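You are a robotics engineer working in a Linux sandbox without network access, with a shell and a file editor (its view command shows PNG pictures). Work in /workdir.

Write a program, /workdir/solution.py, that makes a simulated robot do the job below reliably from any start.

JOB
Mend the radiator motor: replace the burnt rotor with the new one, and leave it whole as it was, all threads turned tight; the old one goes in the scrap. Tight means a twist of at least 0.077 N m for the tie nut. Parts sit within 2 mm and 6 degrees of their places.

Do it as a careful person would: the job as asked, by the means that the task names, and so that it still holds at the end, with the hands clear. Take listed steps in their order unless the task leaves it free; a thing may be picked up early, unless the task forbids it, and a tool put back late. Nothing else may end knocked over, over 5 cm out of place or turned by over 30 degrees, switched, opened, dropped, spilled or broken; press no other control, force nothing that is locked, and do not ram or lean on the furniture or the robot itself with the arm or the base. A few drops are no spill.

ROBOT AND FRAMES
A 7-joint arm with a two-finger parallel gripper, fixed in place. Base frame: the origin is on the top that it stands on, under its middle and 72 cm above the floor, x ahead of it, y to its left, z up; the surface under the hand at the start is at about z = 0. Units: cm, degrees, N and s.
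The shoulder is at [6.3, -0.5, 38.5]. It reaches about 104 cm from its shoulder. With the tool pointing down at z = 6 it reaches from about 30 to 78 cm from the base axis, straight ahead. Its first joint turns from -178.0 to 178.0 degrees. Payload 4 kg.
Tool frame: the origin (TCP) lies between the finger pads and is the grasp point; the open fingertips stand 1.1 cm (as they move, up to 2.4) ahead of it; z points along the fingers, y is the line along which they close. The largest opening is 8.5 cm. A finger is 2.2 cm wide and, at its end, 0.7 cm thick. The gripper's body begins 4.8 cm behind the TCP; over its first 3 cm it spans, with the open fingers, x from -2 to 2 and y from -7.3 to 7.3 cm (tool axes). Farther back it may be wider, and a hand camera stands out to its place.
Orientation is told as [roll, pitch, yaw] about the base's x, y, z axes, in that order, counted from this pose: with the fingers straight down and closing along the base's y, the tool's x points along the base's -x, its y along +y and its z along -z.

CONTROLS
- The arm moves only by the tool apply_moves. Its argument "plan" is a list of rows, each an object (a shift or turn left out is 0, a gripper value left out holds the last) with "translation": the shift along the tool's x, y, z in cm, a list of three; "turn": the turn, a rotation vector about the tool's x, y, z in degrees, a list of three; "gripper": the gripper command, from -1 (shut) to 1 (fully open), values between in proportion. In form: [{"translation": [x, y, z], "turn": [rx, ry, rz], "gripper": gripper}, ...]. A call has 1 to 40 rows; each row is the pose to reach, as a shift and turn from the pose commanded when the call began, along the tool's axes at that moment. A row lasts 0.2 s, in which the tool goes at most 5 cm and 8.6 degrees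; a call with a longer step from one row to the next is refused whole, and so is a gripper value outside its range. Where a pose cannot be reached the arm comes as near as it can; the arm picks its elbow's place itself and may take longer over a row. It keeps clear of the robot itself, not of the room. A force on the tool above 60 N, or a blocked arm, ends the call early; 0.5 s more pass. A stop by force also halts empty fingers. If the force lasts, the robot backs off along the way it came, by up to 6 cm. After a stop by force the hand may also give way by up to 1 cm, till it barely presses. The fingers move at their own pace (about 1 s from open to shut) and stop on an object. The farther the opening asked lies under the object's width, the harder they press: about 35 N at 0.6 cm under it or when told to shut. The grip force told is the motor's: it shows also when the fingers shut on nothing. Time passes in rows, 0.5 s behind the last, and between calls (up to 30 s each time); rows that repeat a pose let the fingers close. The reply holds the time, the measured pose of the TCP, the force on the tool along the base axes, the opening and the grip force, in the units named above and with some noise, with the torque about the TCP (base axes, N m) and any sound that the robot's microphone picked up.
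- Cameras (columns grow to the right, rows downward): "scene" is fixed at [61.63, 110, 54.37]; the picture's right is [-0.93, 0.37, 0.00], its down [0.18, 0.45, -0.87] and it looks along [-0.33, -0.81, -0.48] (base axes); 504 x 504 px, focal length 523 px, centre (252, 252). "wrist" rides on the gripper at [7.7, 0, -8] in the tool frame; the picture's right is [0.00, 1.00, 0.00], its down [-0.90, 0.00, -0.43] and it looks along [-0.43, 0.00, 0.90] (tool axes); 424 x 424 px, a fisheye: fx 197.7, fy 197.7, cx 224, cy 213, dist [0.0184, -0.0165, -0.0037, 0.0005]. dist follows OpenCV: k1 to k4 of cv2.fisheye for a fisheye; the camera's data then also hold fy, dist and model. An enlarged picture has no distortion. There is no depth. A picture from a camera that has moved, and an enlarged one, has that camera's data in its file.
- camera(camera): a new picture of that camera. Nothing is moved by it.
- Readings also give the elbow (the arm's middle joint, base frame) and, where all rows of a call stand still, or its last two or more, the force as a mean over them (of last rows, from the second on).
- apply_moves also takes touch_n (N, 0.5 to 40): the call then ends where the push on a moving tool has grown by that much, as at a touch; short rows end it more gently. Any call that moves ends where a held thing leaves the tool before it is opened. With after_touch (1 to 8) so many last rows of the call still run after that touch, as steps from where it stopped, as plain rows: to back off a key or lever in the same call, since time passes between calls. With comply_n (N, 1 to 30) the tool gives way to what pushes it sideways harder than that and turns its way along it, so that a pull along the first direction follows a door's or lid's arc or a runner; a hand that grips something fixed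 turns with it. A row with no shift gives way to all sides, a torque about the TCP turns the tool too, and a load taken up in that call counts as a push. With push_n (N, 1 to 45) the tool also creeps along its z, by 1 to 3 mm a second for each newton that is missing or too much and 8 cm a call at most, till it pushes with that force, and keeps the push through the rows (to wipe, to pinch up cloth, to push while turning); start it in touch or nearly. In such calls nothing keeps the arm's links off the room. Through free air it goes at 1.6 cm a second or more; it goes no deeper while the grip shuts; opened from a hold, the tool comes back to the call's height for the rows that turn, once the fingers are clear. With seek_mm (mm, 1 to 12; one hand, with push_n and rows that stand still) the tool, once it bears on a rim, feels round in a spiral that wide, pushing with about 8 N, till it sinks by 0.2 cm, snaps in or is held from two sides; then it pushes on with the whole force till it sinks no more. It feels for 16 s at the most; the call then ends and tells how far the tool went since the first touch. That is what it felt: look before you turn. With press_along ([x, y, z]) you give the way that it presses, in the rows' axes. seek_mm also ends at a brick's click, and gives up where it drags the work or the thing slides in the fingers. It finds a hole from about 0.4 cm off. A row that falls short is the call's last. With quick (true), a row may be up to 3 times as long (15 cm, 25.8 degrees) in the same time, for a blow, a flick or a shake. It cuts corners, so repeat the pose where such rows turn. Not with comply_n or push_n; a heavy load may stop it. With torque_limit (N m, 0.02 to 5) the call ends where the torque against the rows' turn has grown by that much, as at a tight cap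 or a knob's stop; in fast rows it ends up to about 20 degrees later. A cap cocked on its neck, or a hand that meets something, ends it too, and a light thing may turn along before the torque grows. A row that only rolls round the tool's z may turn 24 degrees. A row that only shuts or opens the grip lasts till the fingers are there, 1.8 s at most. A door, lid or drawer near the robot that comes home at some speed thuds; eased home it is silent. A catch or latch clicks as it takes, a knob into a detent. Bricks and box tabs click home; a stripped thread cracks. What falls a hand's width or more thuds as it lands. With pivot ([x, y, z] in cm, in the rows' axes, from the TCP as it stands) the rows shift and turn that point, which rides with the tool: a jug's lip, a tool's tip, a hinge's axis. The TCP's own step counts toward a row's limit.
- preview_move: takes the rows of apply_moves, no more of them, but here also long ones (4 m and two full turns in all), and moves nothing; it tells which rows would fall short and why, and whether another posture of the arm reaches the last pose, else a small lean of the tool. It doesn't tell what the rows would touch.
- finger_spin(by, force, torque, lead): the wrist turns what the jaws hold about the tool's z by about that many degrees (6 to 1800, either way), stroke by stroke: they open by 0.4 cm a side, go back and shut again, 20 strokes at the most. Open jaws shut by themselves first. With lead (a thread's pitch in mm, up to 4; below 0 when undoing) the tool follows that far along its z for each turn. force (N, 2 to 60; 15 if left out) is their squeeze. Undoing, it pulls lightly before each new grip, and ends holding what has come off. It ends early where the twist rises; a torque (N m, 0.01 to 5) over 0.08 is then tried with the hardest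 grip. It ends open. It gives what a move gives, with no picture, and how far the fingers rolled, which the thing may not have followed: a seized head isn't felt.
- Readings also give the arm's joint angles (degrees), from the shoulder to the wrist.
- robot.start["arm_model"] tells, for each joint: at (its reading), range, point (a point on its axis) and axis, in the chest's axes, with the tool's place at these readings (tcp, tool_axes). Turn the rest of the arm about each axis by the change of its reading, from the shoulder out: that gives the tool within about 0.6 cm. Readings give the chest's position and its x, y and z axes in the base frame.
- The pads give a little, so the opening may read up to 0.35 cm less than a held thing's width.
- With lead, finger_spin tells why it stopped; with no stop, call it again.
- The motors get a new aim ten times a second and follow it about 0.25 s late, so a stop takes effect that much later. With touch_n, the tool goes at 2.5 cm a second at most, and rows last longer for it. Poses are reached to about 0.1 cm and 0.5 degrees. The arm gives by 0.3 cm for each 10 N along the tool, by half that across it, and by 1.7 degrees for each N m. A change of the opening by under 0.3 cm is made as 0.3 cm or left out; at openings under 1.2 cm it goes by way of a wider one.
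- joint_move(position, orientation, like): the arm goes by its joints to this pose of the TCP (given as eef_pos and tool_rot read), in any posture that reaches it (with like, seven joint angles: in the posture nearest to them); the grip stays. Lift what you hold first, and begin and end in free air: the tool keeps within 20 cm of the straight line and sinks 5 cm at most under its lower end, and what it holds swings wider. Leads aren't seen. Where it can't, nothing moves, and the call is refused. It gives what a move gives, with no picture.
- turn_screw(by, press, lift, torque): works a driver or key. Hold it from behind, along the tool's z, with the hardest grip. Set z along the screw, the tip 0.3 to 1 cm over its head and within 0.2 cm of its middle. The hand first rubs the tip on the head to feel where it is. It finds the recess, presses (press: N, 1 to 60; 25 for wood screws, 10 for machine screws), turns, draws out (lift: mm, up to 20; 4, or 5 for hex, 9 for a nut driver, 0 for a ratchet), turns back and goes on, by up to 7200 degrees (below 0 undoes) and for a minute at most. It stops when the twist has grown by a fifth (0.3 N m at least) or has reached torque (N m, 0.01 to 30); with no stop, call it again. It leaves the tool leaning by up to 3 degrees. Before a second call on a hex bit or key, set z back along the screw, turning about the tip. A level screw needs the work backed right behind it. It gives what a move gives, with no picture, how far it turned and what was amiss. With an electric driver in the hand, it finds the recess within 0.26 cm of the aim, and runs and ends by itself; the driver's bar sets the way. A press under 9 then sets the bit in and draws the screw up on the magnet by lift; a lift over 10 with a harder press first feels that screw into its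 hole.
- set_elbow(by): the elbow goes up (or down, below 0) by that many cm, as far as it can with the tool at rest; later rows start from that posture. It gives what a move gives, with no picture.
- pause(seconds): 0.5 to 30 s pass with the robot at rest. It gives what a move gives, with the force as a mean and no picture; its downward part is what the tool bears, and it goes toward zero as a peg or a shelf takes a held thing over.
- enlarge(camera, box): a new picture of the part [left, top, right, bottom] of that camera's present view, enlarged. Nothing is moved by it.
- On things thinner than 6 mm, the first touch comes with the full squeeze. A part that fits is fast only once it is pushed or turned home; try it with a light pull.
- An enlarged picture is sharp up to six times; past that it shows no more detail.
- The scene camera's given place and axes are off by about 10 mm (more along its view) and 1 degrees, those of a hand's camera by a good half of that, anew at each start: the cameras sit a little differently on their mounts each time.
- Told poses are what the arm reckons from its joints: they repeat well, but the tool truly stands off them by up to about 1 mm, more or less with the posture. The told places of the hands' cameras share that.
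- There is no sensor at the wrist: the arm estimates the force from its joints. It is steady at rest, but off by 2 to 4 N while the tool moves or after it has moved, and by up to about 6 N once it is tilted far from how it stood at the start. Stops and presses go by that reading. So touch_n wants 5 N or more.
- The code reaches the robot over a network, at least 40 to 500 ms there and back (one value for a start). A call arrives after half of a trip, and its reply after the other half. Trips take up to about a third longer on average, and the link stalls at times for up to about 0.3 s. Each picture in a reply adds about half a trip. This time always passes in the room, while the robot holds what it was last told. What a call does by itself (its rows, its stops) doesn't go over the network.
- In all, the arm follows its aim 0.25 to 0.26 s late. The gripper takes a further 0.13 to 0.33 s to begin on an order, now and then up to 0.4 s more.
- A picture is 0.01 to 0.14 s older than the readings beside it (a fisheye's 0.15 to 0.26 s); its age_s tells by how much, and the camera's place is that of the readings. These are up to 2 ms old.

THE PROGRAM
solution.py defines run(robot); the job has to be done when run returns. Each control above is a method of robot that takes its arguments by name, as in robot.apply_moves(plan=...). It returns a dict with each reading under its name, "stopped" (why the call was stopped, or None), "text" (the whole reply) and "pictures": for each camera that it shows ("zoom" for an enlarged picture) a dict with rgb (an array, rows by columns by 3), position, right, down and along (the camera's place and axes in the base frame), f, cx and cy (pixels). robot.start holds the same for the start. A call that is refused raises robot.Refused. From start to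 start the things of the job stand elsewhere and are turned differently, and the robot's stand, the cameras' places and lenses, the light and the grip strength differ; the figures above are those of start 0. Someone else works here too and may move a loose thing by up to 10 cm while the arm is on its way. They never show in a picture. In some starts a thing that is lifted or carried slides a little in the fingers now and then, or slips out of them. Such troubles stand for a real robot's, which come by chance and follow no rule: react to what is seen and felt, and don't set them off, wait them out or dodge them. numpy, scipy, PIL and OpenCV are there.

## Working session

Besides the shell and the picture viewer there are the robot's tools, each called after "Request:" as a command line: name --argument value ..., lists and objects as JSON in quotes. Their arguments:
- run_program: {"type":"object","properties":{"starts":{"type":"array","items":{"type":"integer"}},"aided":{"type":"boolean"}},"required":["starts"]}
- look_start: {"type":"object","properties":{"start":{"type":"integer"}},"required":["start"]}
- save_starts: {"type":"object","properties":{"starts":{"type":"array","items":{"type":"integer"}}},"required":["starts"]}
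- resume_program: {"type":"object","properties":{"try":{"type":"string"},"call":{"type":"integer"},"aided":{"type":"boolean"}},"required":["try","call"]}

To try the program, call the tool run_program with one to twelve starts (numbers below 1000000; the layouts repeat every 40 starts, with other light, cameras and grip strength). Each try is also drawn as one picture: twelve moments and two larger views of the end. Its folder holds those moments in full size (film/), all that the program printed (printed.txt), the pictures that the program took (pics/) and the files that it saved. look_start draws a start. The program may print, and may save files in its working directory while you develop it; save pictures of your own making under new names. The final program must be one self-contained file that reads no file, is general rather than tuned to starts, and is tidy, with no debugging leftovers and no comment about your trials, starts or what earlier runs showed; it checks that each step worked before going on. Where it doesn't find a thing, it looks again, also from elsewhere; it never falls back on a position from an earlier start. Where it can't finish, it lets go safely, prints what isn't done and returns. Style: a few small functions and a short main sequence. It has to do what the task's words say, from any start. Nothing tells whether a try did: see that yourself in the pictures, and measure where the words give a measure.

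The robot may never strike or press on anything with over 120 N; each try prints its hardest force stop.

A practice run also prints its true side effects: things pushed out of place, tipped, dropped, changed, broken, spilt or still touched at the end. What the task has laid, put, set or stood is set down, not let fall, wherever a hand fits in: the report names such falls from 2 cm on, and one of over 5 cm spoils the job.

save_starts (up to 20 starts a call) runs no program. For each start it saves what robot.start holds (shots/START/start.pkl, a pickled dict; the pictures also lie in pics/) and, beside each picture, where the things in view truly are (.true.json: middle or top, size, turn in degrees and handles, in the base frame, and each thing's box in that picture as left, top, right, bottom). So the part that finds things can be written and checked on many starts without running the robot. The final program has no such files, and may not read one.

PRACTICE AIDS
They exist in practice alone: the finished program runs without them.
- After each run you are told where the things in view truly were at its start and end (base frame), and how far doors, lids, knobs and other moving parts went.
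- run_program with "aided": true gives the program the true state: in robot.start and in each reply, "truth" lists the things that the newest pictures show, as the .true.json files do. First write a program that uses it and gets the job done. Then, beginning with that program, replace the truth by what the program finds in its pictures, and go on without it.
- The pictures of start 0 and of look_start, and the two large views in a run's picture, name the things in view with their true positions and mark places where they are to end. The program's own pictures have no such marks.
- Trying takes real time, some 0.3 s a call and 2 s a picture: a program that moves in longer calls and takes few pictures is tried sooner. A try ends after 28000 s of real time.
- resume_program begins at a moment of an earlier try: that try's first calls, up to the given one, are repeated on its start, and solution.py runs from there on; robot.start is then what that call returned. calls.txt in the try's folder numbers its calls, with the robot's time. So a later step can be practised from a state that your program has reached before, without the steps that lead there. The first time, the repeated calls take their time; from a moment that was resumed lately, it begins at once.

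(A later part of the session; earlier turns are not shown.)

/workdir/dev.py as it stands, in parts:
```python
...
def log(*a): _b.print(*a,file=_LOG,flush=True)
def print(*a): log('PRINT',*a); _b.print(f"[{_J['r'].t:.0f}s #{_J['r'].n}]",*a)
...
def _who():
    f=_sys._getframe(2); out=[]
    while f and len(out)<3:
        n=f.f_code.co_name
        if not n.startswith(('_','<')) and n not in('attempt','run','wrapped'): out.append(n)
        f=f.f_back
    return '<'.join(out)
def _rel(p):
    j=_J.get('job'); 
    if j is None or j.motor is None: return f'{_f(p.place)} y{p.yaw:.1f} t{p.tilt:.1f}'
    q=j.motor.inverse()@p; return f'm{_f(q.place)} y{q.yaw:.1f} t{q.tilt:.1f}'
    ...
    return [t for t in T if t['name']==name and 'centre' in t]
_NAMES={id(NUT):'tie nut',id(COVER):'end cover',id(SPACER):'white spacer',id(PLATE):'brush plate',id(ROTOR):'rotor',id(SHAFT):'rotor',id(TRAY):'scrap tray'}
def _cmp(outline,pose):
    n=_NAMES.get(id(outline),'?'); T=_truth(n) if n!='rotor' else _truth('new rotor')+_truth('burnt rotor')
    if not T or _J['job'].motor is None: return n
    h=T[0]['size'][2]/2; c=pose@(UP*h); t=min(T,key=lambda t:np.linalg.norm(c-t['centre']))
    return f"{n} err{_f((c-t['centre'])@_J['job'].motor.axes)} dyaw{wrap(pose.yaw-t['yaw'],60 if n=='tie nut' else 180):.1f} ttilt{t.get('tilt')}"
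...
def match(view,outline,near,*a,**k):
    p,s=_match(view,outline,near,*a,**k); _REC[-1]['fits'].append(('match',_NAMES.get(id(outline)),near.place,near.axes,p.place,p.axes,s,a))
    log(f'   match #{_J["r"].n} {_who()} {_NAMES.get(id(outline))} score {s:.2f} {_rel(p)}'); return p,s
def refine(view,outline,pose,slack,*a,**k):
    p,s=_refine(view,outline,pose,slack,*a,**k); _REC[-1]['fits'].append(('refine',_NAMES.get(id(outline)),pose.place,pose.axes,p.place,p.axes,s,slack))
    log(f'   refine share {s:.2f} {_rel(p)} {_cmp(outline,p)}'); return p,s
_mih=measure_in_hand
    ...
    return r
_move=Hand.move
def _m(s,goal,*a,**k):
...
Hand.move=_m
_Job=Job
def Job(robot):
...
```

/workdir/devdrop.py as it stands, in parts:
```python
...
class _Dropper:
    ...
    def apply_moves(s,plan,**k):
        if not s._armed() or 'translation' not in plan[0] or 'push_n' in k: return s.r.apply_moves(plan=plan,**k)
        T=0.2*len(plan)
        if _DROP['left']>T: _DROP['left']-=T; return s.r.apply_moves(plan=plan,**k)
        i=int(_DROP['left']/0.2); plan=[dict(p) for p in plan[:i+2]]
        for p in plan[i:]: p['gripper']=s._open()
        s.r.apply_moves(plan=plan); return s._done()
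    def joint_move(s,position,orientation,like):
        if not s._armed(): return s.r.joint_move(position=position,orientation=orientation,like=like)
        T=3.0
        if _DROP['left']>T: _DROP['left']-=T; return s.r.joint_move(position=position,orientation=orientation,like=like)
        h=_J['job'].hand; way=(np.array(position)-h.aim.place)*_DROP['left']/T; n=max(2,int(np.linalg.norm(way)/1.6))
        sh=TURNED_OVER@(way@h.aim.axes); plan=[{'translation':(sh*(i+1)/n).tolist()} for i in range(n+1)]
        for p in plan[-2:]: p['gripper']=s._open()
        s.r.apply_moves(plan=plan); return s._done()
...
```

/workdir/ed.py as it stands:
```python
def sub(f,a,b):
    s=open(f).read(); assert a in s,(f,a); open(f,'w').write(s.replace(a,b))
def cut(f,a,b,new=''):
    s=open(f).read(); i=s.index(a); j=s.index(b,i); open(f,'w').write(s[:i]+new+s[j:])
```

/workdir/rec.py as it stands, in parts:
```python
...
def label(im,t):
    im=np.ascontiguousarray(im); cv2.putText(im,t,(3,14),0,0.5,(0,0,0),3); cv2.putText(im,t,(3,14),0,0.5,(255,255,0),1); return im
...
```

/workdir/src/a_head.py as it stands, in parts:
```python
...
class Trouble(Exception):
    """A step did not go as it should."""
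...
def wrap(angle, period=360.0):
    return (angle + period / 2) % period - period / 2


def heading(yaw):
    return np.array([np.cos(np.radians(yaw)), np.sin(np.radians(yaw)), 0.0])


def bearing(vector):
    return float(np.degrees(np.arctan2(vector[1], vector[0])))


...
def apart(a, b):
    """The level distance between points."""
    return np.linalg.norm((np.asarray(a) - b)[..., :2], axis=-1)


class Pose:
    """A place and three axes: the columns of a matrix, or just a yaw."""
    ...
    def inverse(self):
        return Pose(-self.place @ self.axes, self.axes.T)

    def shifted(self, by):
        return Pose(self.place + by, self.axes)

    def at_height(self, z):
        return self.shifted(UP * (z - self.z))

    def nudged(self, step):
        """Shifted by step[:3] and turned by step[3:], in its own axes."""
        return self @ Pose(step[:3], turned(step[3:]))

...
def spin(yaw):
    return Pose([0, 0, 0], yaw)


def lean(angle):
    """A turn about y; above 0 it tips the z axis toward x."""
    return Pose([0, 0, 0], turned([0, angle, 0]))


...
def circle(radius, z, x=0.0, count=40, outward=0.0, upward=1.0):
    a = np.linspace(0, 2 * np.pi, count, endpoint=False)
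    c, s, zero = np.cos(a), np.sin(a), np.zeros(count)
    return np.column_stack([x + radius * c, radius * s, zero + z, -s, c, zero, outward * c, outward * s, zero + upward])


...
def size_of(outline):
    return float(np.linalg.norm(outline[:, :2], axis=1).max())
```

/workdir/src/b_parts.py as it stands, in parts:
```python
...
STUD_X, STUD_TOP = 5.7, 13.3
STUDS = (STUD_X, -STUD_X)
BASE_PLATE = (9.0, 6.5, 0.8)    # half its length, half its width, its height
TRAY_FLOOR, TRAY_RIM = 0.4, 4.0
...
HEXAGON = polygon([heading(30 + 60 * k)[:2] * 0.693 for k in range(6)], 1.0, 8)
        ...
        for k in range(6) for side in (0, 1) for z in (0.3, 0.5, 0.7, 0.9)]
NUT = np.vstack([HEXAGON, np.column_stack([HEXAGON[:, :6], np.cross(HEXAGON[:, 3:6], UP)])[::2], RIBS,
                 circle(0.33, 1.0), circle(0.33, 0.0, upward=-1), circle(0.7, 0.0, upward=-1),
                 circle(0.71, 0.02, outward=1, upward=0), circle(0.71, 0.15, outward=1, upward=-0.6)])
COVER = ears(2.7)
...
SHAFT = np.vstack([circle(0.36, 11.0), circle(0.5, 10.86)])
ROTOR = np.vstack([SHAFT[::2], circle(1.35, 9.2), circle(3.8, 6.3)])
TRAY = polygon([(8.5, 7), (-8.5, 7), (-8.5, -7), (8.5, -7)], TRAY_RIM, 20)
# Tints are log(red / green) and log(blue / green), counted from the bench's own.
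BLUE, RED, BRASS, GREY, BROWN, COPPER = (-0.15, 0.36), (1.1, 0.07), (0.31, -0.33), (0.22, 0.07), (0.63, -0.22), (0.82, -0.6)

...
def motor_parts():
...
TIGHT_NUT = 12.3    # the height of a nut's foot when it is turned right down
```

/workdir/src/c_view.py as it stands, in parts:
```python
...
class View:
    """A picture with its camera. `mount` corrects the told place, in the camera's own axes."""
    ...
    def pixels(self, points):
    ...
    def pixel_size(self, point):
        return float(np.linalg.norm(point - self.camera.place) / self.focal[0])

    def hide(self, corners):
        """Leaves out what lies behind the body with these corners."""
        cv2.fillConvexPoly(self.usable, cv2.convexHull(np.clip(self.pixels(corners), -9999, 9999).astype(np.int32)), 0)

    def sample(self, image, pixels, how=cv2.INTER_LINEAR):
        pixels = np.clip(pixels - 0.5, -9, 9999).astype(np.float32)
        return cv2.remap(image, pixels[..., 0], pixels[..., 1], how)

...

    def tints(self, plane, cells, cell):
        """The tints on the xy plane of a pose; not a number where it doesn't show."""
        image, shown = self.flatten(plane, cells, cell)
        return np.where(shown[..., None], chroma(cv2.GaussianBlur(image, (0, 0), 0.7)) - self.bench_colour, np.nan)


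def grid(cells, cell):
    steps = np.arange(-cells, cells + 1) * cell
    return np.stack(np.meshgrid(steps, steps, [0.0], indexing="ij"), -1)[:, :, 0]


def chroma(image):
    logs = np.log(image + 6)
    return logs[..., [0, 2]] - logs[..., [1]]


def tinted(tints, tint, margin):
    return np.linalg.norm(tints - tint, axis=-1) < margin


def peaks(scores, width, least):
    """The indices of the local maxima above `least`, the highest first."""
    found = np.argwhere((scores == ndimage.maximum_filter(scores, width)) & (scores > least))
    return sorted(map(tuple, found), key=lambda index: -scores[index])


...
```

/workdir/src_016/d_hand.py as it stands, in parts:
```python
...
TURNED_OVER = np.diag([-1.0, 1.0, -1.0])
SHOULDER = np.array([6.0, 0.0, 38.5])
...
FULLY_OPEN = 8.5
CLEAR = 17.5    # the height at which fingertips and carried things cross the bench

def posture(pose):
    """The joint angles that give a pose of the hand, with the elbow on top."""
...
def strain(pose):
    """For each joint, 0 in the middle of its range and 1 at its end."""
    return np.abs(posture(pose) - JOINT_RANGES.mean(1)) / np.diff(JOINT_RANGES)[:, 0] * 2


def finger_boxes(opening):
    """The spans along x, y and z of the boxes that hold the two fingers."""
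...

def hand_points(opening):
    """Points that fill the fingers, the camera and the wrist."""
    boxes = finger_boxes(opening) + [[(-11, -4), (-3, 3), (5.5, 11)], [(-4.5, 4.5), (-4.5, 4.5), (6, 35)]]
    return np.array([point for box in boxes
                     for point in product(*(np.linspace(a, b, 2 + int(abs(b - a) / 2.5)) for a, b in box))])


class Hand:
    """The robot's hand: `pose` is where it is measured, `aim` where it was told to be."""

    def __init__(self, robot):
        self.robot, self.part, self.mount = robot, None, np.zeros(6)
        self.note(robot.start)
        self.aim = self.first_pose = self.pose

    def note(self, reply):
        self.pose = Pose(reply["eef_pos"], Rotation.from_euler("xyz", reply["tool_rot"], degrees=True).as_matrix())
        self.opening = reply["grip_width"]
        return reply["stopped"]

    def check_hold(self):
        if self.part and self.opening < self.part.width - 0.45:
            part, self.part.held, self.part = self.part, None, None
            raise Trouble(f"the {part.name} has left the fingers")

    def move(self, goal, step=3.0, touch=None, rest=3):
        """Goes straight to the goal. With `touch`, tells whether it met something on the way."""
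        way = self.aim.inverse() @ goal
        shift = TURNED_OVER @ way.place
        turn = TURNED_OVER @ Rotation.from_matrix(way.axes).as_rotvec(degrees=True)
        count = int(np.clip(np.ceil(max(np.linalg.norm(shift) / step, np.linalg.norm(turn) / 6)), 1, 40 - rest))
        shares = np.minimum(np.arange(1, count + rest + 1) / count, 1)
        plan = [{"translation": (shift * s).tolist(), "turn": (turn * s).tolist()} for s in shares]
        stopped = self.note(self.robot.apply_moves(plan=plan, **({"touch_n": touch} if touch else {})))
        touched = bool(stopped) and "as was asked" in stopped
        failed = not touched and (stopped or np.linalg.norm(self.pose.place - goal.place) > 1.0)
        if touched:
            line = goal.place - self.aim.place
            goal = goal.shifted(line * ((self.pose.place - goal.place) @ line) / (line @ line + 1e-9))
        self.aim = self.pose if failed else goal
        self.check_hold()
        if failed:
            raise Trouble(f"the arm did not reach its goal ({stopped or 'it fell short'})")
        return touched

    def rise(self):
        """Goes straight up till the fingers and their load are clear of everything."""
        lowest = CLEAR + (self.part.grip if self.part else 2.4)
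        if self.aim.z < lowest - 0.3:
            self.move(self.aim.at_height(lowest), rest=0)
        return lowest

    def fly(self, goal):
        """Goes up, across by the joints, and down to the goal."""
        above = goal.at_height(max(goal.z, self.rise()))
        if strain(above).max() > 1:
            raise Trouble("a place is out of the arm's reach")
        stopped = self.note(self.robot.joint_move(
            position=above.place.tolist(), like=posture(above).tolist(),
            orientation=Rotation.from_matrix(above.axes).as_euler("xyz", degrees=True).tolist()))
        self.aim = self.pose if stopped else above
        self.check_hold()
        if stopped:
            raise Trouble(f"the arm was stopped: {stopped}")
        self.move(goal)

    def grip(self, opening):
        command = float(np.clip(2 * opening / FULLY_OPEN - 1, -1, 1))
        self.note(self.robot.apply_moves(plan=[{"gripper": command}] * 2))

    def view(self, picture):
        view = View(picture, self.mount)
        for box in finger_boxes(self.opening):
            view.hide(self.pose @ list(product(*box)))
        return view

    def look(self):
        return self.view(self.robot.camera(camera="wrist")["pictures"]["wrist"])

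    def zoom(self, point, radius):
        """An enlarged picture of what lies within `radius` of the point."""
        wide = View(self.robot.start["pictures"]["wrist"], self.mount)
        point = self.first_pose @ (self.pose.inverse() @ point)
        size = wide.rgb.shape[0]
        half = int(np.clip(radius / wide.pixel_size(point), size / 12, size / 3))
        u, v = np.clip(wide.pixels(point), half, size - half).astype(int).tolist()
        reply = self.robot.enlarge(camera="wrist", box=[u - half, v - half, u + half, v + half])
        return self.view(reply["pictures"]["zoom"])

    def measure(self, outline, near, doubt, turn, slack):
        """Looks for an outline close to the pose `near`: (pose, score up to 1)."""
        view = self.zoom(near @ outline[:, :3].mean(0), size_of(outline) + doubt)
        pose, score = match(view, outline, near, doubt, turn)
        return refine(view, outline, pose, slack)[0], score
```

View /workdir/v/a.png

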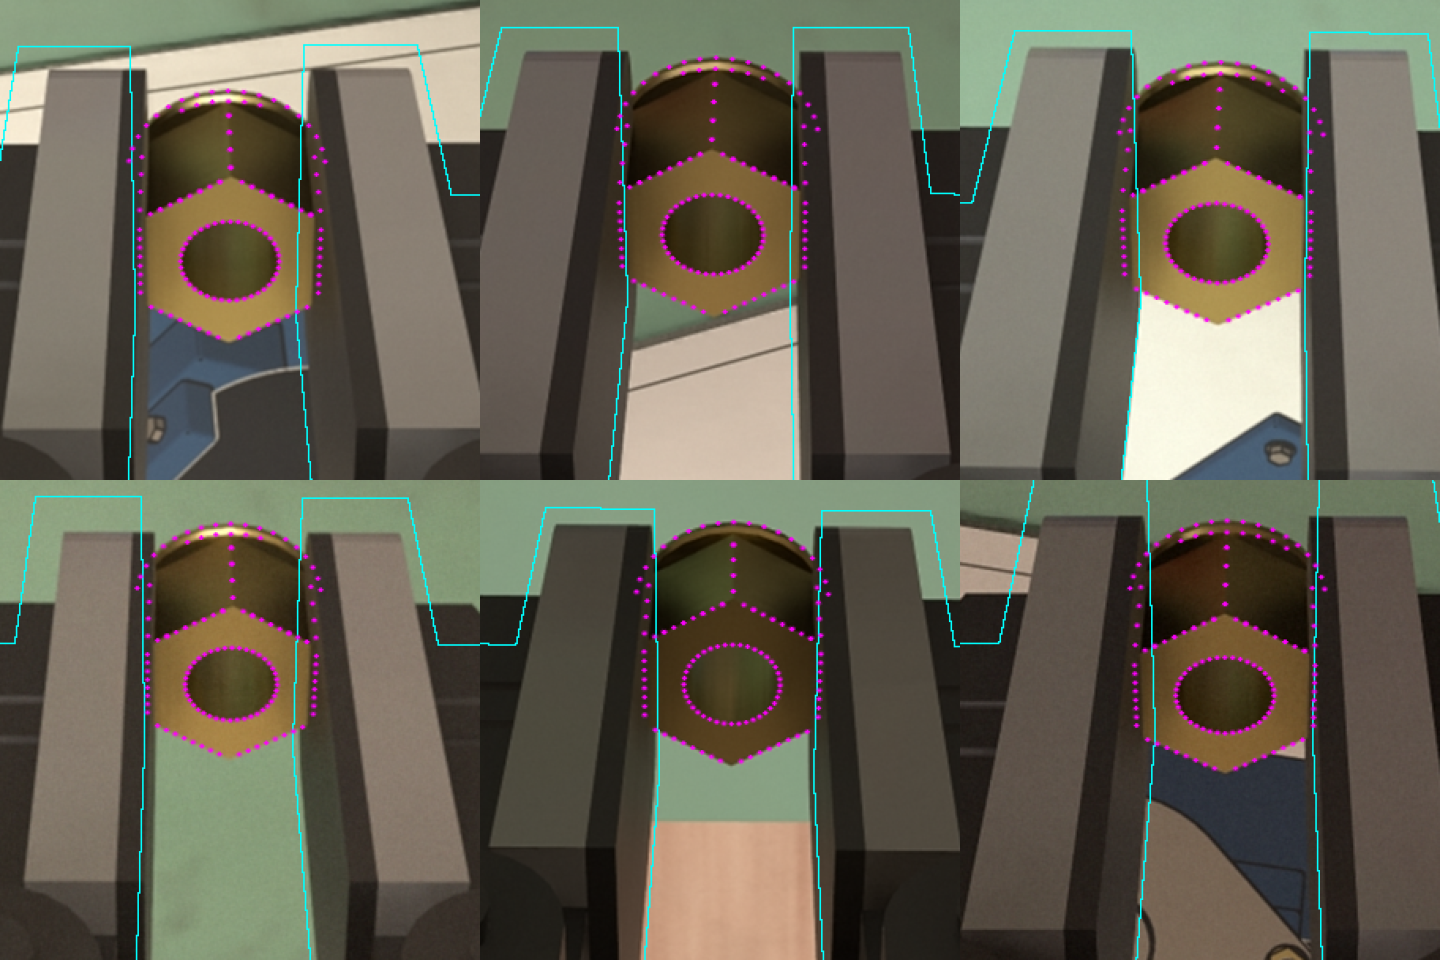

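```bash
cd /workdir && python - <<'E'
from ed import *
sub('src/b_parts.py','''circle(0.7, 0.0, upward=-1),
                 circle(0.71, 0.02, outward=1, upward=0), circle(0.71, 0.15, outward=1, upward=-0.6)])''','''circle(0.71, 0.0, upward=-1),
                 circle(0.73, 0.02, outward=1, upward=0)])''')
sub('src/b_parts.py','(0.63, -0.22)','(0.68, -0.26)')
sub('src/c_view.py','''    def tints(self''','''    def tints_at(self, points):
        return chroma(self.sample(cv2.blur(self.rgb, (3, 3)), self.pixels(points)[None]))[0] - self.bench_colour

    def tints(self''')
f='src/d_hand.py'
sub(f,'''CLEAR = 17.5    # the height at which fingertips and carried things cross the bench''','''CLEAR = 17.5        # the height at which fingertips and carried things cross the bench in a move by the joints
OVER_STUDS = 14.4   # and in a straight move''')
cut(f,'def hand_points','zzz' if 0 else 'class Hand','''def hand_points(opening):
    """Points that fill the fingers, the camera and the wrist."""
    boxes = finger_boxes(opening) + [[(-11, -4), (-3, 3), (5.5, 11)]]
    points = [point for box in boxes for point in product(*(np.linspace(a, b, 2 + int(abs(b - a) / 2.5)) for a, b in box))]
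    return np.vstack([points] + [circle(4.5, z, count=12)[:, :3] for z in np.arange(7.8, 35, 2.5)])


''')
s=open(f).read(); s=s[:s.index('class Hand')]+'''class Hand:
    """The robot's hand: `pose` is where it is measured, `aim` where it was told to be."""

    def __init__(self, robot):
        self.robot, self.part, self.mount, self.bench_colour = robot, None, np.zeros(6), None
        self.note(robot.start)
        self.aim = self.first_pose = self.pose

    def note(self, reply):
        """Takes in the readings of a reply, and tells why the call was stopped."""
        self.pose = Pose(reply["eef_pos"], Rotation.from_euler("xyz", reply["tool_rot"], degrees=True).as_matrix())
        self.opening = reply["grip_width"]
        if reply["stopped"]:
            self.aim = self.pose
        if self.part and self.opening < self.part.width - 0.45:
            part = self.release()
            part.pose = Pose(part.pose.place, part.pose.yaw).at_height(0)
            raise Trouble(f"the {part.name} has left the fingers")
        return reply["stopped"] or ""

    def release(self):
        part, self.part = self.part, None
        part.pose, part.held = self.pose @ part.held, None
        return part

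    def plan(self, goals, step):
        """The rows that lead straight from goal to goal, with a short stay at each."""
        poses = []
        for start, goal in zip([self.aim, *goals], goals):
            way = start.inverse() @ goal
            turn = Rotation.from_matrix(way.axes).as_rotvec(degrees=True)
            count = int(np.clip(np.ceil(max(np.linalg.norm(way.place) / step, np.linalg.norm(turn) / 8)), 1, 36))
            poses += [start.nudged(np.r_[way.place, turn] * min(k / count, 1)) for k in range(1, count + 2)]
        return [{"translation": (TURNED_OVER @ way.place).tolist(),
                 "turn": (TURNED_OVER @ Rotation.from_matrix(way.axes).as_rotvec(degrees=True)).tolist()}
                for way in (self.aim.inverse() @ pose for pose in poses)]

    def move(self, *goals, step=4.0, touch=None):
        """Goes straight from goal to goal. With `touch`, tells whether it met something on the way."""
        start, goal, plan = self.aim, goals[-1], self.plan(goals, step)
        stopped = self.note(self.robot.apply_moves(plan=plan, **({"touch_n": touch} if touch else {})))
        if "as was asked" in stopped:
            line = goal.place - start.place
            self.aim = goal.shifted(line * ((self.pose.place - goal.place) @ line) / (line @ line + 1e-9))
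            return True
        if stopped or np.linalg.norm(self.pose.place - goal.place) > 1.0:
            self.aim = self.pose
            raise Trouble(f"the arm did not reach its goal ({stopped or 'it fell short'})")
        self.aim = goal
        return False

    def approach(self, goal):
        """Goes gently to a goal where it should meet nothing."""
        if self.move(goal, step=0.5, touch=12):
            raise Trouble("the hand met something on its way")

    def rise(self):
        """Goes straight up till the fingers and their load are clear of everything, and stops leaning."""
        lowest = CLEAR + (self.part.grip if self.part else 2.4)
        if self.aim.z < lowest - 0.3:
            self.move(self.aim.at_height(lowest))
        if self.aim.tilt > 35:
            self.move(Pose(self.aim.place, self.aim.yaw))
        return lowest

    def fly(self, goal):
        """Goes up, across by the joints, and down to the goal."""
        above = (goal if goal.tilt < 35 else Pose(goal.place, goal.yaw)).at_height(max(goal.z, self.rise()))
        if strain(above).max() > 1:
            raise Trouble("a place is out of the arm's reach")
        if self.note(self.robot.joint_move(
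                position=above.place.tolist(), like=posture(above).tolist(),
                orientation=Rotation.from_matrix(above.axes).as_euler("xyz", degrees=True).tolist())):
            raise Trouble("the arm was stopped on its way")
        self.aim = above
        self.move(goal.at_height(above.z))
        if goal.z < above.z:
            self.approach(goal)

    def carry(self, goals):
        """Takes the held part just over the studs to the first of the goals that the arm reaches, and tells which."""
        high = OVER_STUDS + self.part.grip
        for by_joints, goal in product((False, True), goals):
            if by_joints:
                self.fly(Pose(goal.place, goal.yaw).at_height(CLEAR + self.part.grip))
            way = self.aim.at_height(max(high, self.aim.z)), goal.at_height(max(high, goal.z)), goal
            plan = self.plan(way, 4.0)
            if len(plan) <= 40 and "would fall short" not in self.robot.preview_move(plan=plan):
                self.move(*way)
                return goal
        raise Trouble(f"the arm finds no way with the {self.part.name}")

    def lower(self, z):
        """Goes straight down till the held part bears; tells by how much the hand is still above the height z."""
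        for touch in (6, 8, 11):
            if self.aim.z > z + 1.2:
                self.move(self.aim.at_height(z + 0.8), step=0.45, touch=touch)
            self.move(self.aim.at_height(z - 0.3), step=0.15, touch=touch)
            if self.pose.z < z + 0.15:
                break
        return self.pose.z - z

    def feel_for_hole(self):
        self.note(self.robot.apply_moves(plan=[{}] * 2, push_n=8, seek_mm=3))
        self.aim = self.pose

    def grip(self, opening):
        command = float(np.clip(2 * opening / FULLY_OPEN - 1, -1, 1))
        self.note(self.robot.apply_moves(plan=[{"gripper": command}] * 2))

    def twist(self, by, **more):
        """Turns a nut along its thread, and tells why that stopped."""
        stopped = self.note(self.robot.finger_spin(by=by, force=25, lead=float(np.sign(by)), **more))
        self.aim = self.pose
        return stopped

    def view(self, picture):
        view = View(picture, self.mount)
        for box in finger_boxes(self.opening):
            view.hide(self.pose @ list(product(*box)))
        return view

    def look(self):
        view = self.view(self.robot.camera(camera="wrist")["pictures"]["wrist"])
        self.bench_colour = view.bench_colour
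        return view

    def zoom(self, point, radius):
        """An enlarged picture of what lies within `radius` of the point."""
        wide = View(self.robot.start["pictures"]["wrist"], self.mount)
        point = self.first_pose @ (self.pose.inverse() @ point)
        size = wide.rgb.shape[0]
        half = int(np.clip(radius / wide.pixel_size(point), size / 12, size / 3))
        u, v = np.clip(wide.pixels(point), half, size - half).astype(int).tolist()
        view = self.view(self.robot.enlarge(camera="wrist", box=[u - half, v - half, u + half, v + half])["pictures"]["zoom"])
        view.bench_colour = self.bench_colour
        return view


'''
open(f,'w').write(s)
E
cat > src/e_bench.py <<'E'
# ---------------------------------------------------------------- the bench

SURVEY_HEIGHT = 38.0
TALL, MIDDLING, OFF_BENCH = 30.0, 11.5, 6.0     # the heights taken for big and small unknown things, and all round


class Survey:
    """The bench round the motor as a grid: where it is bare, and how high things stand elsewhere."""
    CELLS, CELL = 130, 0.4

    def __init__(self, view, motor):
        self.view, self.motor = view, motor
        self.points = motor @ grid(self.CELLS, self.CELL)
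        self.tints = view.tints(motor, self.CELLS, self.CELL)
        self.bare = ndimage.binary_opening(tinted(self.tints, (0, 0), 0.11), iterations=2)
        if self.bare.mean() < 0.02:
            raise Trouble("the bench does not show")
        hull = cv2.convexHull(cv2.findNonZero(self.bare.astype(np.uint8)))
        bench = cv2.fillConvexPoly(np.zeros(self.bare.shape, np.uint8), hull, 1) > 0
        self.heights = np.where(bench, np.where(ndimage.binary_opening(bench & ~self.bare), TALL, 0.0), OFF_BENCH)
        self.heights[ndimage.binary_dilation(tinted(self.tints, RED, 0.45), iterations=2)] = TRAY_RIM + 0.5
        self.heights[self.shadow(motor.place, 7.3, STUD_TOP) | self.shadow(motor.place, 11.8, 0)] = BASE_PLATE[2]
        for x, radius, height in ((0, 4.6, 12.3), (0, 1.0, 13.8), (5.2, 2.8, 4.5), (4.5, 1.8, 12.3), (STUD_X, 0.4, STUD_TOP)):
            for side in (x, -x):
                self.reserve(motor @ [side, 0, 0], radius, height)
        self.motor_heights = np.where(self.heights > TALL - 1, 0, self.heights) * (apart(self.points, motor.place) < 8.5)

    def shadow(self, place, radius, height):
        """The cells that something of this size hides."""
        eye = self.view.camera.place
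        rays = [self.points + (eye - self.points) * z / eye[2] for z in np.linspace(0, height, 6)]
        return (np.min([apart(ray, place) for ray in rays], axis=0) < radius) & ~self.bare

    def know(self, place, radius, height):
        """Tells that what shows at a place is a thing of this size."""
        shadow = self.shadow(place, radius, height)
        self.heights[shadow] = np.maximum(self.motor_heights[shadow], height + 0.3)

    def size_up(self):
        """Takes unknown things that cover little of the bench to be of middling height."""
        labels, _ = ndimage.label(self.heights == TALL)
        self.heights[(np.bincount(labels.ravel())[labels] * self.CELL ** 2 < 220) & (labels > 0)] = MIDDLING

    def reserve(self, place, radius, height):
        taken = apart(self.points, place) < radius
        self.bare[taken] = False
        self.heights[taken] = np.maximum(self.heights[taken], height)

    def read(self, table, points):
        index = np.rint((self.motor.inverse() @ points)[..., :2] / self.CELL).astype(int)
        index = np.clip(index, -self.CELLS, self.CELLS) + self.CELLS
        return table[index[..., 0], index[..., 1]]

    def crowding(self, points):
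        """How deep in all the points lie in things on the bench or in a margin round them."""
        return np.maximum(self.read(ndimage.maximum_filter(self.heights, 5), points) - points[..., 2], 0).sum(-1)

    def by_ease(self, poses, opening, yaw):
        """The poses of the hand that the arm reaches, the roomiest and nearest to this yaw first."""
        points, costs = hand_points(opening), {}
        for pose in poses:
            strains = np.maximum(strain(pose), strain(pose.at_height(max(pose.z, 20) + 6)))
            filled = pose @ points
            blocked = (self.read(self.heights, filled) == TALL) & (filled[:, 2] < 20)
            if strains.max() < 0.97 and blocked.sum() < 8 and filled[:, 2].min() > 0.1:
                costs[pose] = (0.1 * self.crowding(filled) + (strains ** 4).sum() + 0.1 * pose.tilt
                               + 0.006 * abs(wrap(pose.yaw - yaw)))
        return sorted(costs, key=costs.get)

    def free_spots(self, part, stance, held, start):
        """Poses of the hand that set a part down with room round it, the nearest to the pose `start` first.

        `stance` is the pose of the hand over a spot at the origin, `held` that of the part in the hand.
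        """
        spots = self.points[::3, ::3].reshape(-1, 3)
        spots = spots[(apart(spots, self.motor.place) < 40) & (np.abs(apart(spots, SHOULDER) - 49.5) < 16.5)]
        room = ndimage.distance_transform_edt(self.bare) * self.CELL
        hand = stance @ hand_points(part.width + 2)
        footprint = np.vstack([stance @ held @ part.outline[::3, :3], hand[hand[:, 2] < 1.5]])
        worths = {}
        for turn in range(-150, 180, 30):
            facing = spin(start.yaw + turn)
            margin = self.read(room, spots[:, None] + facing @ footprint).min(1)
            crowding = self.crowding(spots[:, None] + facing @ hand[hand[:, 2] < 18])
            worth = np.minimum(margin, 2.5) - 0.12 * apart(spots, start.place) - 0.008 * abs(turn) - 0.2 * crowding
            for index in np.argsort(-np.where(margin > 0.8, worth, -np.inf))[:40]:
                pose = (facing @ stance).shifted(spots[index])
                if margin[index] > 0.8 and strain(pose).max() < 0.9:
                    worths[pose] = worth[index]
                    break
        if not worths:
            raise Trouble(f"there is no room on the bench for the {part.name}")
        return sorted(worths, key=worths.get, reverse=True)


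def blue_places(view):
    """Where a picture shows something blue standing on the bench, as the motor's vice is."""
    plane = Pose(SHOULDER * [1, 1, 0] + UP)
    tints = view.tints(plane, 80, 1.0)
    blue = ndimage.gaussian_filter(tinted(tints, BLUE, 0.2).astype(float), 4)
    green = ndimage.uniform_filter(tinted(tints, (0, 0), 0.12).astype(float), 40)
    points = plane @ grid(80, 1.0)
    scores = blue * green * (np.abs(apart(points, SHOULDER) - 50) < 22)
    return [points[index] for index in peaks(scores, 15, 0.02)]


def blobs(view, centre, reach, part):
    """Patches of the part's tint and size on the level of a point, within `reach` of it: (clearness, place)."""
    cell = 0.3 if part.radius > 2 else 0.12
    cells, width = int(reach / cell), 0.55 * part.radius / cell
    marked = tinted(view.tints(Pose(centre), cells, cell), part.tint, 0.2).astype(float)
    scores = ndimage.gaussian_filter(marked, width) - ndimage.gaussian_filter(marked, 2 * width)
    return [(scores[index], centre + grid(cells, cell)[index]) for index in peaks(scores, int(4 * width), 0.07)]


E
cat > src/f_find.py <<'E'
# ---------------------------------------------------------------- finding the motor and its parts

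FOUND = 0.35    # the least score of an outline that is really there


class Job:
    def __init__(self, robot):
        self.robot, self.hand, self.parts = robot, Hand(robot), motor_parts()
        self.motor = self.survey = None

    def seat(self, part):
        return self.motor @ Pose(part.seat)

    def over_motor(self, x, y, z, turn=0.0):
        """A pose of the hand in the motor's frame; with no turn the fingers close along the studs."""
        return self.motor @ Pose([x, y, z], 90.0 + turn)

    def in_motor(self, part, pose=None):
        pose = pose or part.pose
        return pose is not None and pose.tilt < 20 and apart(pose.place, self.seat(part).place) < 1.0

    def floor(self, place):
        """The height of what a thing at this place stands on, beside the motor."""
        return BASE_PLATE[2] if (np.abs(self.motor.inverse() @ place)[:2] < BASE_PLATE[:2]).all() else 0.0


def motor_guesses(job):
    """Places where the motor may be: from the first pictures, then from a sweep round the robot."""
    for camera in ("wrist", "scene"):
        yield from blue_places(View(job.robot.start["pictures"][camera]))[:1]
    ahead = bearing(job.hand.first_pose.place - SHOULDER)
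    for turn in (0, -40, 40):
        job.hand.fly(Pose(SHOULDER + 42 * heading(ahead + turn), ahead + turn + 180).at_height(45))
        yield from blue_places(job.hand.look())[:2]


def find_motor(job):
    """Finds the motor by its cover, and counts its x axis the way that suits the wrist."""
    hand = job.hand
    for guess in motor_guesses(job):
        yaw = hand.aim.yaw if strain(Pose(guess, hand.aim.yaw))[6] < 0.9 else 180
        hand.fly(Pose(guess, yaw).at_height(SURVEY_HEIGHT))
        near = Pose(guess).at_height(9.6)
        cover, score = match(hand.zoom(near @ (UP * 2.7), 17), COVER, near, 10, 90)
        if score > FOUND:
            choices = [(cover @ spin(turn)).at_height(0) for turn in (0, 180)]
            job.motor = min(choices, key=lambda motor: strain(motor @ Pose(UP * 20, 90))[6])
            return calibrate(job)
    raise Trouble("the motor was not found")


def calibrate(job):
    """Looks at the tie nuts from several sides, to learn how the camera sits and where the motor is."""
    hand, sights = job.hand, []
    way = -np.sign(posture(job.over_motor(0, 0, 22))[6])

    def misfit(values):
        motor, gaps = job.motor @ Pose([*values[6:8], 0], values[8]), []
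        for picture, x, pixel in sights:
            view, top = View(picture, values[:6]), motor @ [x, 0, STUD_TOP]
            gaps += list((view.pixels(top) - pixel) * view.pixel_size(top))
        return np.r_[gaps, 0.02 * values[:6], 0.01 * values[6:]]

    for x, y, z, turn in ((0, 0, 22, 0), (0, 0, 22, 80), (0, 0, 22, 160), (0, 7, 21, 0), (-5, -1, 29, 0), (5, 3, 25, 0)):
        hand.fly(job.over_motor(x, y, z, way * turn))
        for stud in STUDS:
            near = job.motor @ Pose([stud, 0, TIGHT_NUT])
            view = hand.zoom(near @ UP, 3.0)
            pose, score = match(view, NUT_TOP, near, 2.0, 30)
            if score > FOUND:
                sights.append((view.picture, stud, view.pixels(refine(view, NUT_TOP, pose, (1, 0, 10))[0] @ UP)))
        fit = least_squares(misfit, np.r_[hand.mount, 0, 0, 0], loss="soft_l1", f_scale=0.04)
        hand.mount, job.motor = fit.x[:6], job.motor @ Pose([*fit.x[6:8], 0], fit.x[8])
    if np.count_nonzero(np.abs(fit.fun[:-9]) < 0.06) < 19:
        raise Trouble("the views of the tie nuts do not agree")
    for part in job.parts[:-1]:
        part.pose = job.seat(part).at_height(TIGHT_NUT if part.outline is NUT else part.seat[2])


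def take_survey(job, x=0.0, y=0.0):
    """Looks over the bench from above the motor."""
    job.hand.fly(job.over_motor(x, y, SURVEY_HEIGHT))
    survey = job.survey = Survey(job.hand.look(), job.motor)
    for part in sorted(job.parts, key=lambda part: part.height):
        if part.pose and not part.held and not job.in_motor(part):
            survey.know(part.pose @ part.middle, part.radius + 1.0, part.height)
    survey.size_up()


def recognise(job, part, guess, doubt):
    """Looks for the part close to a guess, in each way that it may lie: (its pose, how well it fits, up to 1)."""
    seated = job.in_motor(part, guess)
    outline = SHAFT if seated and part.outline is ROTOR else part.outline
    view = job.hand.zoom(guess @ outline[:, :3].mean(0), size_of(outline) + doubt)
    fits = []
    for tilt in (0,) if seated else part.tilts:
        near = Pose(guess @ part.middle, guess.yaw) @ lean(tilt) @ Pose(-part.middle)
        pose, score = match(view, outline, near, doubt, 90 if tilt % 180 else part.period / 2)
        pose, share = refine(view, outline, pose, (0.3, 4 * (part.period == 180), 10 * bool(part.period or tilt)))
        fits.append((pose, (score + share) / 2))
    pose, fit = max(fits, key=lambda fit: fit[1])
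    inside = pose @ (part.middle + 0.88 * (view.facing(outline, pose)[:, :3] - part.middle))
    right_tint = part.outline is ROTOR or tinted(view.tints_at(inside), part.tint, 0.2).mean() > 0.3
    another = any(other.outline is part.outline and other is not part and other.pose and not other.held
                  and np.linalg.norm(other.pose.place - pose.place) < 1.0 for other in job.parts)
    return pose, fit if right_tint and not another else 0.0


def search(job, part):
    """Poses in which a part that has gone astray may be: from enlarged pictures of the bench, taken from several places."""
    tiles = [job.motor @ [x, y, 0] for x, y in product((-40, -20, 0, 20, 40), (-10, 10, 28))]
    for x, y in ((0, 0), (12, -9), (-12, -9), (0, 10)):
        if strain(job.over_motor(x, y, SURVEY_HEIGHT)).max() > 0.97:
            continue
        take_survey(job, x, y)
        top = job.motor @ (UP * part.seat[2])
        patches = [patch for centre, reach in [(top, 7)] + [(tile, 12) for tile in tiles]
                   for patch in blobs(job.hand.zoom(centre + part.middle, reach), centre + part.middle, reach, part)]
        guesses = [Pose(place - part.middle, part.pose.yaw if part.pose else 0.0)
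                   for _, place in sorted(patches, key=lambda patch: -patch[0])[:12] if apart(place, SHOULDER) < 80]
        fits = [recognise(job, part, guess.at_height(max(guess.z, job.floor(guess.place))), 0.4 + 0.5 * part.radius)
                for guess in guesses]
        yield from (pose for pose, fit in sorted(fits, key=lambda fit: -fit[1]) if fit > 0.4)


def grips(job, part, pose, yaw):
    """The poses of the hand in which it can take a part at this pose, the easiest first."""
    if job.in_motor(part, pose):
        turn = wrap(pose.yaw - job.motor.yaw, part.period) if part.period else 0.0
        return [Pose(pose @ (UP * part.grip), job.motor.yaw + 90 + turn)]
    if part.small:
        poses = small_grips(part, pose)
    else:
        leans = (0, 10, 18) if part.outline is ROTOR else (0,)
        poses = [pose @ Pose(UP * (part.grip - 1.5), 90 + turn) @ lean(angle) @ Pose(UP * (1.5 + 0.02 * angle))
                 for turn in range(0, 360, int(part.period) or 20) for angle in leans]
    if 45 < pose.tilt < 135:
        yaw = bearing(-pose.axes[:, 2])
    return job.survey.by_ease(poses, part.width + 1.6, yaw)


def small_grips(part, pose):
    """Grips from above, or leaning to get past something. An upset part is taken near the fingers' edge, to be tipped."""
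    on_side = 45 < pose.tilt < 135
    floor = (pose @ part.middle)[2] - (part.width if on_side else part.height) / 2
    first = bearing(pose.axes[:, 2]) if on_side else pose.yaw + 90
    for turn, angle in product(range(0, 360, 180 if on_side else int(part.period) or 20), (0, -15, -28)):
        offset = 0.02 * angle if angle else 0.6 * (pose.tilt > 45)
        grip = Pose(pose @ part.middle, first + turn) @ lean(angle) @ Pose([-offset, 0, 2.4])
        yield grip.shifted(UP * (floor + 0.28 - (grip @ [-1.1, 0, -2.4])[2]))


def standoff(part):
    """How far back from its grip the fingertips are clear of a part."""
    return part.height - part.grip + 3.3


def hover(job, part, guess):
    """Goes to where the camera has a close view of a part, and measures it; tells whether it is there."""
    if not job.in_motor(part, guess):
        job.survey.know(guess @ part.middle, part.radius + 1.0, part.height)
    for grip in grips(job, part, guess, job.motor.yaw + 90)[:1]:
        job.hand.rise()
        job.hand.grip(max(part.width + 1.6, min(2 * part.radius, FULLY_OPEN)))
        job.hand.fly(grip @ Pose([2.5, 0, standoff(part) + 2.7]))
        pose, fit = recognise(job, part, guess, 2.5 if part.outline is ROTOR and guess.z < 1 else 1.2)
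        if fit > (0.5 if part.small and pose.tilt > 45 else 0.56):
            part.pose = pose
            return True
    return False


def locate(job, part):
    """Finds the part: where it was last, on its seat if it may have fallen there, or anywhere else."""
    guesses = [part.pose] if part.pose else []
    if part.pose and part.pose.z < 1 and apart(part.pose.place, job.seat(part).place) < 4:
        guesses = [job.seat(part)]
    if not any(hover(job, part, guess) for guess in chain(guesses, search(job, part))):
        raise Trouble(f"the {part.name} was not found")


def measure_in_hand(job, part):
    hand = job.hand
    near = hand.pose @ part.held
    view = hand.zoom(near @ part.outline[:, :3].mean(0), part.radius + 1.0)
    pose = match(view, part.outline, near, 0.9, 4 if part.period else 0)[0]
    for _ in range(2):
        pose, share = refine(view, part.outline, pose, (0.3, 2.5, 5 * bool(part.period)))
    if share > 0.35:
        part.held = hand.pose.inverse() @ pose


def find_tray(job):
    survey = job.survey
    red = ndimage.gaussian_filter(tinted(survey.tints, RED, 0.45) * 1.0, 12)
    for index in peaks(red, 15, 0.25):
        near = Pose(survey.points[index], job.motor.yaw)
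        tray, score = match(job.hand.zoom(near @ (UP * 3), 15), TRAY, near, 4, 90)
        if score > FOUND:
            return tray
    raise Trouble("the scrap tray was not found")


E
rm src/f_job.py; cat > src/g_job.py <<'E'
# ---------------------------------------------------------------- handling

TIGHT = 0.2     # N m
TIP_OVER = 66   # the lean of the hand that tips a small part onto its next face


def straddle(job, part):
    """Finds the part and brings the open fingers round it."""
    hand = job.hand
    locate(job, part)
    for grip in grips(job, part, part.pose, hand.aim.yaw)[:1]:
        above = grip @ Pose(UP * standoff(part))
        if abs(wrap(grip.yaw - hand.aim.yaw)) > 35 or abs(grip.tilt - hand.aim.tilt) > 5:
            hand.fly(above)
        hand.grip(part.width + 1.6)
        hand.move(above, step=1.0)
        return hand.approach(grip)
    raise Trouble(f"the hand can't get at the {part.name}")


def unscrew(job, nut):
    """Turns a nut off its stud, and ends holding it."""
    for _ in range(7):
        straddle(job, nut)
        if "still held" in job.hand.twist(-1800):
            nut.pose = job.hand.pose @ Pose(-UP * nut.grip, -90)
            return
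        nut.pose = nut.pose.at_height(job.hand.pose.z - nut.grip)
    raise Trouble(f"the {nut.name} does not come off")


def pick(job, part):
    """Takes hold of a part and lifts it free."""
    hand = job.hand
    if hand.part is part:
        return
    if part.outline is NUT and job.in_motor(part):
        unscrew(job, part)
    else:
        straddle(job, part)
        hand.grip(0)
    if abs(hand.opening - part.width) > 0.35:
        raise Trouble(f"the fingers did not close on the {part.name}")
    if part.period != 180 and part.pose.tilt < 45:
        part.pose = part.pose @ spin(wrap((part.pose.inverse() @ hand.pose).yaw - 90))
    hand.part, part.held = part, hand.pose.inverse() @ part.pose
    lift = max(part.entry + 0.6 - part.pose.z, 0.5) if job.in_motor(part) else 3.5 if part.outline is ROTOR else 0.5
    if hand.move(hand.aim.shifted(UP * lift), step=0.5, touch=25):
        raise Trouble(f"the {part.name} is stuck")


def let_go(job, part):
    hand = job.hand
    hand.release()
    hand.grip(part.width + 1.6)
    hand.move(hand.aim @ Pose(UP * standoff(part)), step=0.8)


def stance_for(part, held, tipped):
    """The pose of the hand that sets a held part down at the origin, as it was found or tipped over."""
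    stance = lean(TIP_OVER) if tipped else Pose([0, 0, 0], held.axes.T)
    stance = spin(-stance.yaw) @ stance
    lowest = (stance @ held @ [[x, y, z] for x, y, _ in part.outline[:, :3] for z in (0, part.height)])[:, 2].min()
    return stance.shifted(-(stance @ held @ part.middle) * [1, 1, 0] - UP * lowest)


def set_aside(job, part):
    """Sets the held part down on the bench. One that was upset is tipped on toward standing."""
    hand, survey = job.hand, job.survey
    for other in job.parts[:5]:
        if job.in_motor(other) and other.radius > part.radius + 1:
            grip = Pose(UP * other.grip)
            spot = survey.free_spots(other, grip, grip.inverse() @ spin(-90), job.over_motor(0, 0, 0))[0]
            survey.reserve(spot.place, other.radius - 0.5, other.height)
    upset = part.pose.tilt > 45
    if upset and hand.aim.tilt > 5:
        stance = Pose((hand.aim.place - part.pose @ part.middle) * [1, 1, 0], hand.aim.axes)
        stance = (spin(-stance.yaw) @ stance).at_height(2.6)
    else:
        stance = stance_for(part, part.held, upset)
    spots = survey.free_spots(part, stance, part.held, hand.aim)
    above = hand.carry([spot.shifted(UP * 2.5) for spot in spots])
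    if hand.lower(above.z - 2.5) > 1.0:
        raise Trouble(f"something is under the {part.name}")
    let_go(job, part)
    part.pose = Pose(part.pose @ part.middle, part.pose.yaw).at_height(0)
    locate(job, part)


def park(job, part):
    """Takes a part off the motor, or from where it has fallen, and stands it on the bench."""
    for _ in range(6):
        if not part.held:
            take_survey(job)
        pick(job, part)
        set_aside(job, part)
        if part.pose.tilt < 45:
            return
    raise Trouble(f"the {part.name} does not stand upright")


def tray_is_filled(job, tray):
    return tinted(job.survey.read(job.survey.tints, tray @ grid(12, 0.5)), RED, 0.45).mean() < 0.85


def scrap(job, rotor):
    """Lays the rotor into the tray, aslant as it comes to rest on its shaft and its core."""
    hand = job.hand
    take_survey(job)
    tray = find_tray(job)
    if rotor.held or job.in_motor(rotor) or not tray_is_filled(job, tray):
        pick(job, rotor)
        measure_in_hand(job, rotor)
        rests = [tray @ spin(turn) @ Pose([-4.2, 0, TRAY_FLOOR + 0.4]) @ lean(55) @ spin(rotor.held.yaw)
                 for turn in range(0, 360, 15)]
        goals = job.survey.by_ease([rest @ rotor.held.inverse() for rest in rests], rotor.width + 1.6, hand.aim.yaw)
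        above = hand.carry([goal.shifted(UP * 5) for goal in goals[:8]])
        hand.look()
        if hand.lower(above.z - 5) > 1.0:
            raise Trouble("the rotor met something over the tray")
        let_go(job, rotor)
        take_survey(job)
        if not tray_is_filled(job, find_tray(job)):
            raise Trouble("the rotor is not in the tray")


def insert(job, part):
    """Takes up a part and lowers it onto its seat in the motor."""
    hand = job.hand
    if not part.held:
        take_survey(job)
    pick(job, part)
    while part.small and part.held.tilt > 8:
        park(job, part)
        pick(job, part)
    for _ in range(3):
        hand.carry([(job.seat(part).at_height(OVER_STUDS) @ part.held.inverse())])
        measure_in_hand(job, part)
        goal = job.seat(part) @ part.held.inverse()
        hand.move(goal.at_height(hand.aim.z), goal.shifted(UP * (part.entry + 0.5 - part.seat[2])), step=1.5)
        if hand.lower(goal.z) > 0.2:
            hand.feel_for_hole()
        if hand.pose.z < goal.z + 0.2 or hand.lower(goal.z) < 0.2:
            return
    raise Trouble(f"the {part.name} does not go home")


def sits_home(job, part, z):
    """Looks whether a part is in its place in the motor, with its foot at the height z."""
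    seat = job.seat(part).at_height(z)
    return (hover(job, part, seat) and apart(part.pose.place, seat.place) < 0.25 and abs(part.pose.z - z) < 0.3
            and part.pose.tilt < 3)


def fit(job, part):
    """Puts a part into its place in the motor."""
    insert(job, part)
    let_go(job, part)
    if not sits_home(job, part, part.seat[2]):
        raise Trouble(f"the {part.name} does not sit in its place")


def screw_on(job, nut):
    """Puts a nut on its stud and turns it down till it is tight, and stays so at a second try."""
    hand = job.hand
    if nut.held or not job.in_motor(nut) or nut.pose.z < 1:
        insert(job, nut)
        hand.release()
    else:
        straddle(job, nut)
    was_tight = False
    for _ in range(9):
        tight = "twist" in hand.twist(90 if was_tight else 1800, torque=TIGHT)
        nut.pose = nut.pose.at_height(hand.pose.z - nut.grip)
        if tight and was_tight:
            break
        was_tight = tight
        straddle(job, nut)
    else:
        raise Trouble(f"the {nut.name} does not get tight")
    if not sits_home(job, nut, TIGHT_NUT):
        park(job, nut)
        raise Trouble(f"the {nut.name} got tight before it was down")


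# ---------------------------------------------------------------- the job

def attempt(job, step, *arguments):
    """Does a step, and starts it anew after trouble; tells whether it got done."""
    for _ in range(5):
        try:
            step(job, *arguments)
            return True
        except (Trouble, job.robot.Refused) as trouble:
            print(f"{step.__name__}: {trouble}")
            if not job.hand.part:
                job.hand.grip(job.hand.opening + 1.5)
    return False


def clear_away(job):
    """Sets down what is still held, and takes the hand out of the way."""
    hand = job.hand
    if hand.part and hand.part.outline is not ROTOR:
        attempt(job, lambda job: hand.part and set_aside(job, hand.part))
    if hand.part:
        hand.move(hand.aim.at_height(2.5), step=0.5, touch=8)
        let_go(job, hand.part)
    hand.rise()


def run(robot):
    job = Job(robot)
    first_nut, second_nut, cover, spacer, plate, burnt_rotor, new_rotor = job.parts
    steps = [(find_motor,), (park, first_nut), (park, second_nut), (park, cover), (park, spacer), (park, plate),
             (scrap, burnt_rotor), (fit, new_rotor), (fit, plate), (fit, spacer), (fit, cover),
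             (screw_on, first_nut), (screw_on, second_nut)]
    while steps and attempt(job, *steps[0]):
        steps.pop(0)
    attempt(job, clear_away)
    undone = [" ".join([step.__name__, *(part.name for part in parts)]) for step, *parts in steps]
    print("Not done: " + ", ".join(undone) if undone else "The motor is mended.")
E
python - <<'E'
from ed import *
sub('src/b_parts.py','NUT = np.vstack([HEXAGON, np','NUT_TOP = np.vstack([HEXAGON, circle(0.33, 1.0)])\nNUT = np.vstack([NUT_TOP, np')
sub('src/b_parts.py','circle(0.33, 1.0), circle(0.33, 0.0, upward=-1), circle(0.71, 0.0, upward=-1),\n                 circle(0.73','circle(0.33, 0.0, upward=-1), circle(0.71, 0.0, upward=-1), circle(0.73')
sub('dev.py',"id(NUT):'tie nut',","id(NUT):'tie nut',id(NUT_TOP):'tie nut',")
cut('dev.py','_move=Hand.move','_Job=Job','''_recognise=recognise
def recognise(job,part,guess,doubt):
    r=_recognise(job,part,guess,doubt); log(f'   RECOG {part.name} fit {r[1]:.2f} {_rel(r[0])} {_cmp(part.outline,r[0])}'); return r
''')
sub('dev.py',"    log(f'   match #","    if 'recognise' not in _who(): log(f'   match #")
sub('dev.py',"    log(f'   refine share","    if 'recognise' not in _who(): log(f'   refine share")
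sub('dev.py',"            else:\n                p=Pose","            elif name=='preview_move':\n                if 'would fall short' in r: log('PREVIEW',r['text'][:150])\n            else:\n                p=Pose")
E
sh build.sh dev; awk 'length>125' src/*.py | wc -l
```

```text
1174 solution.py
2
```

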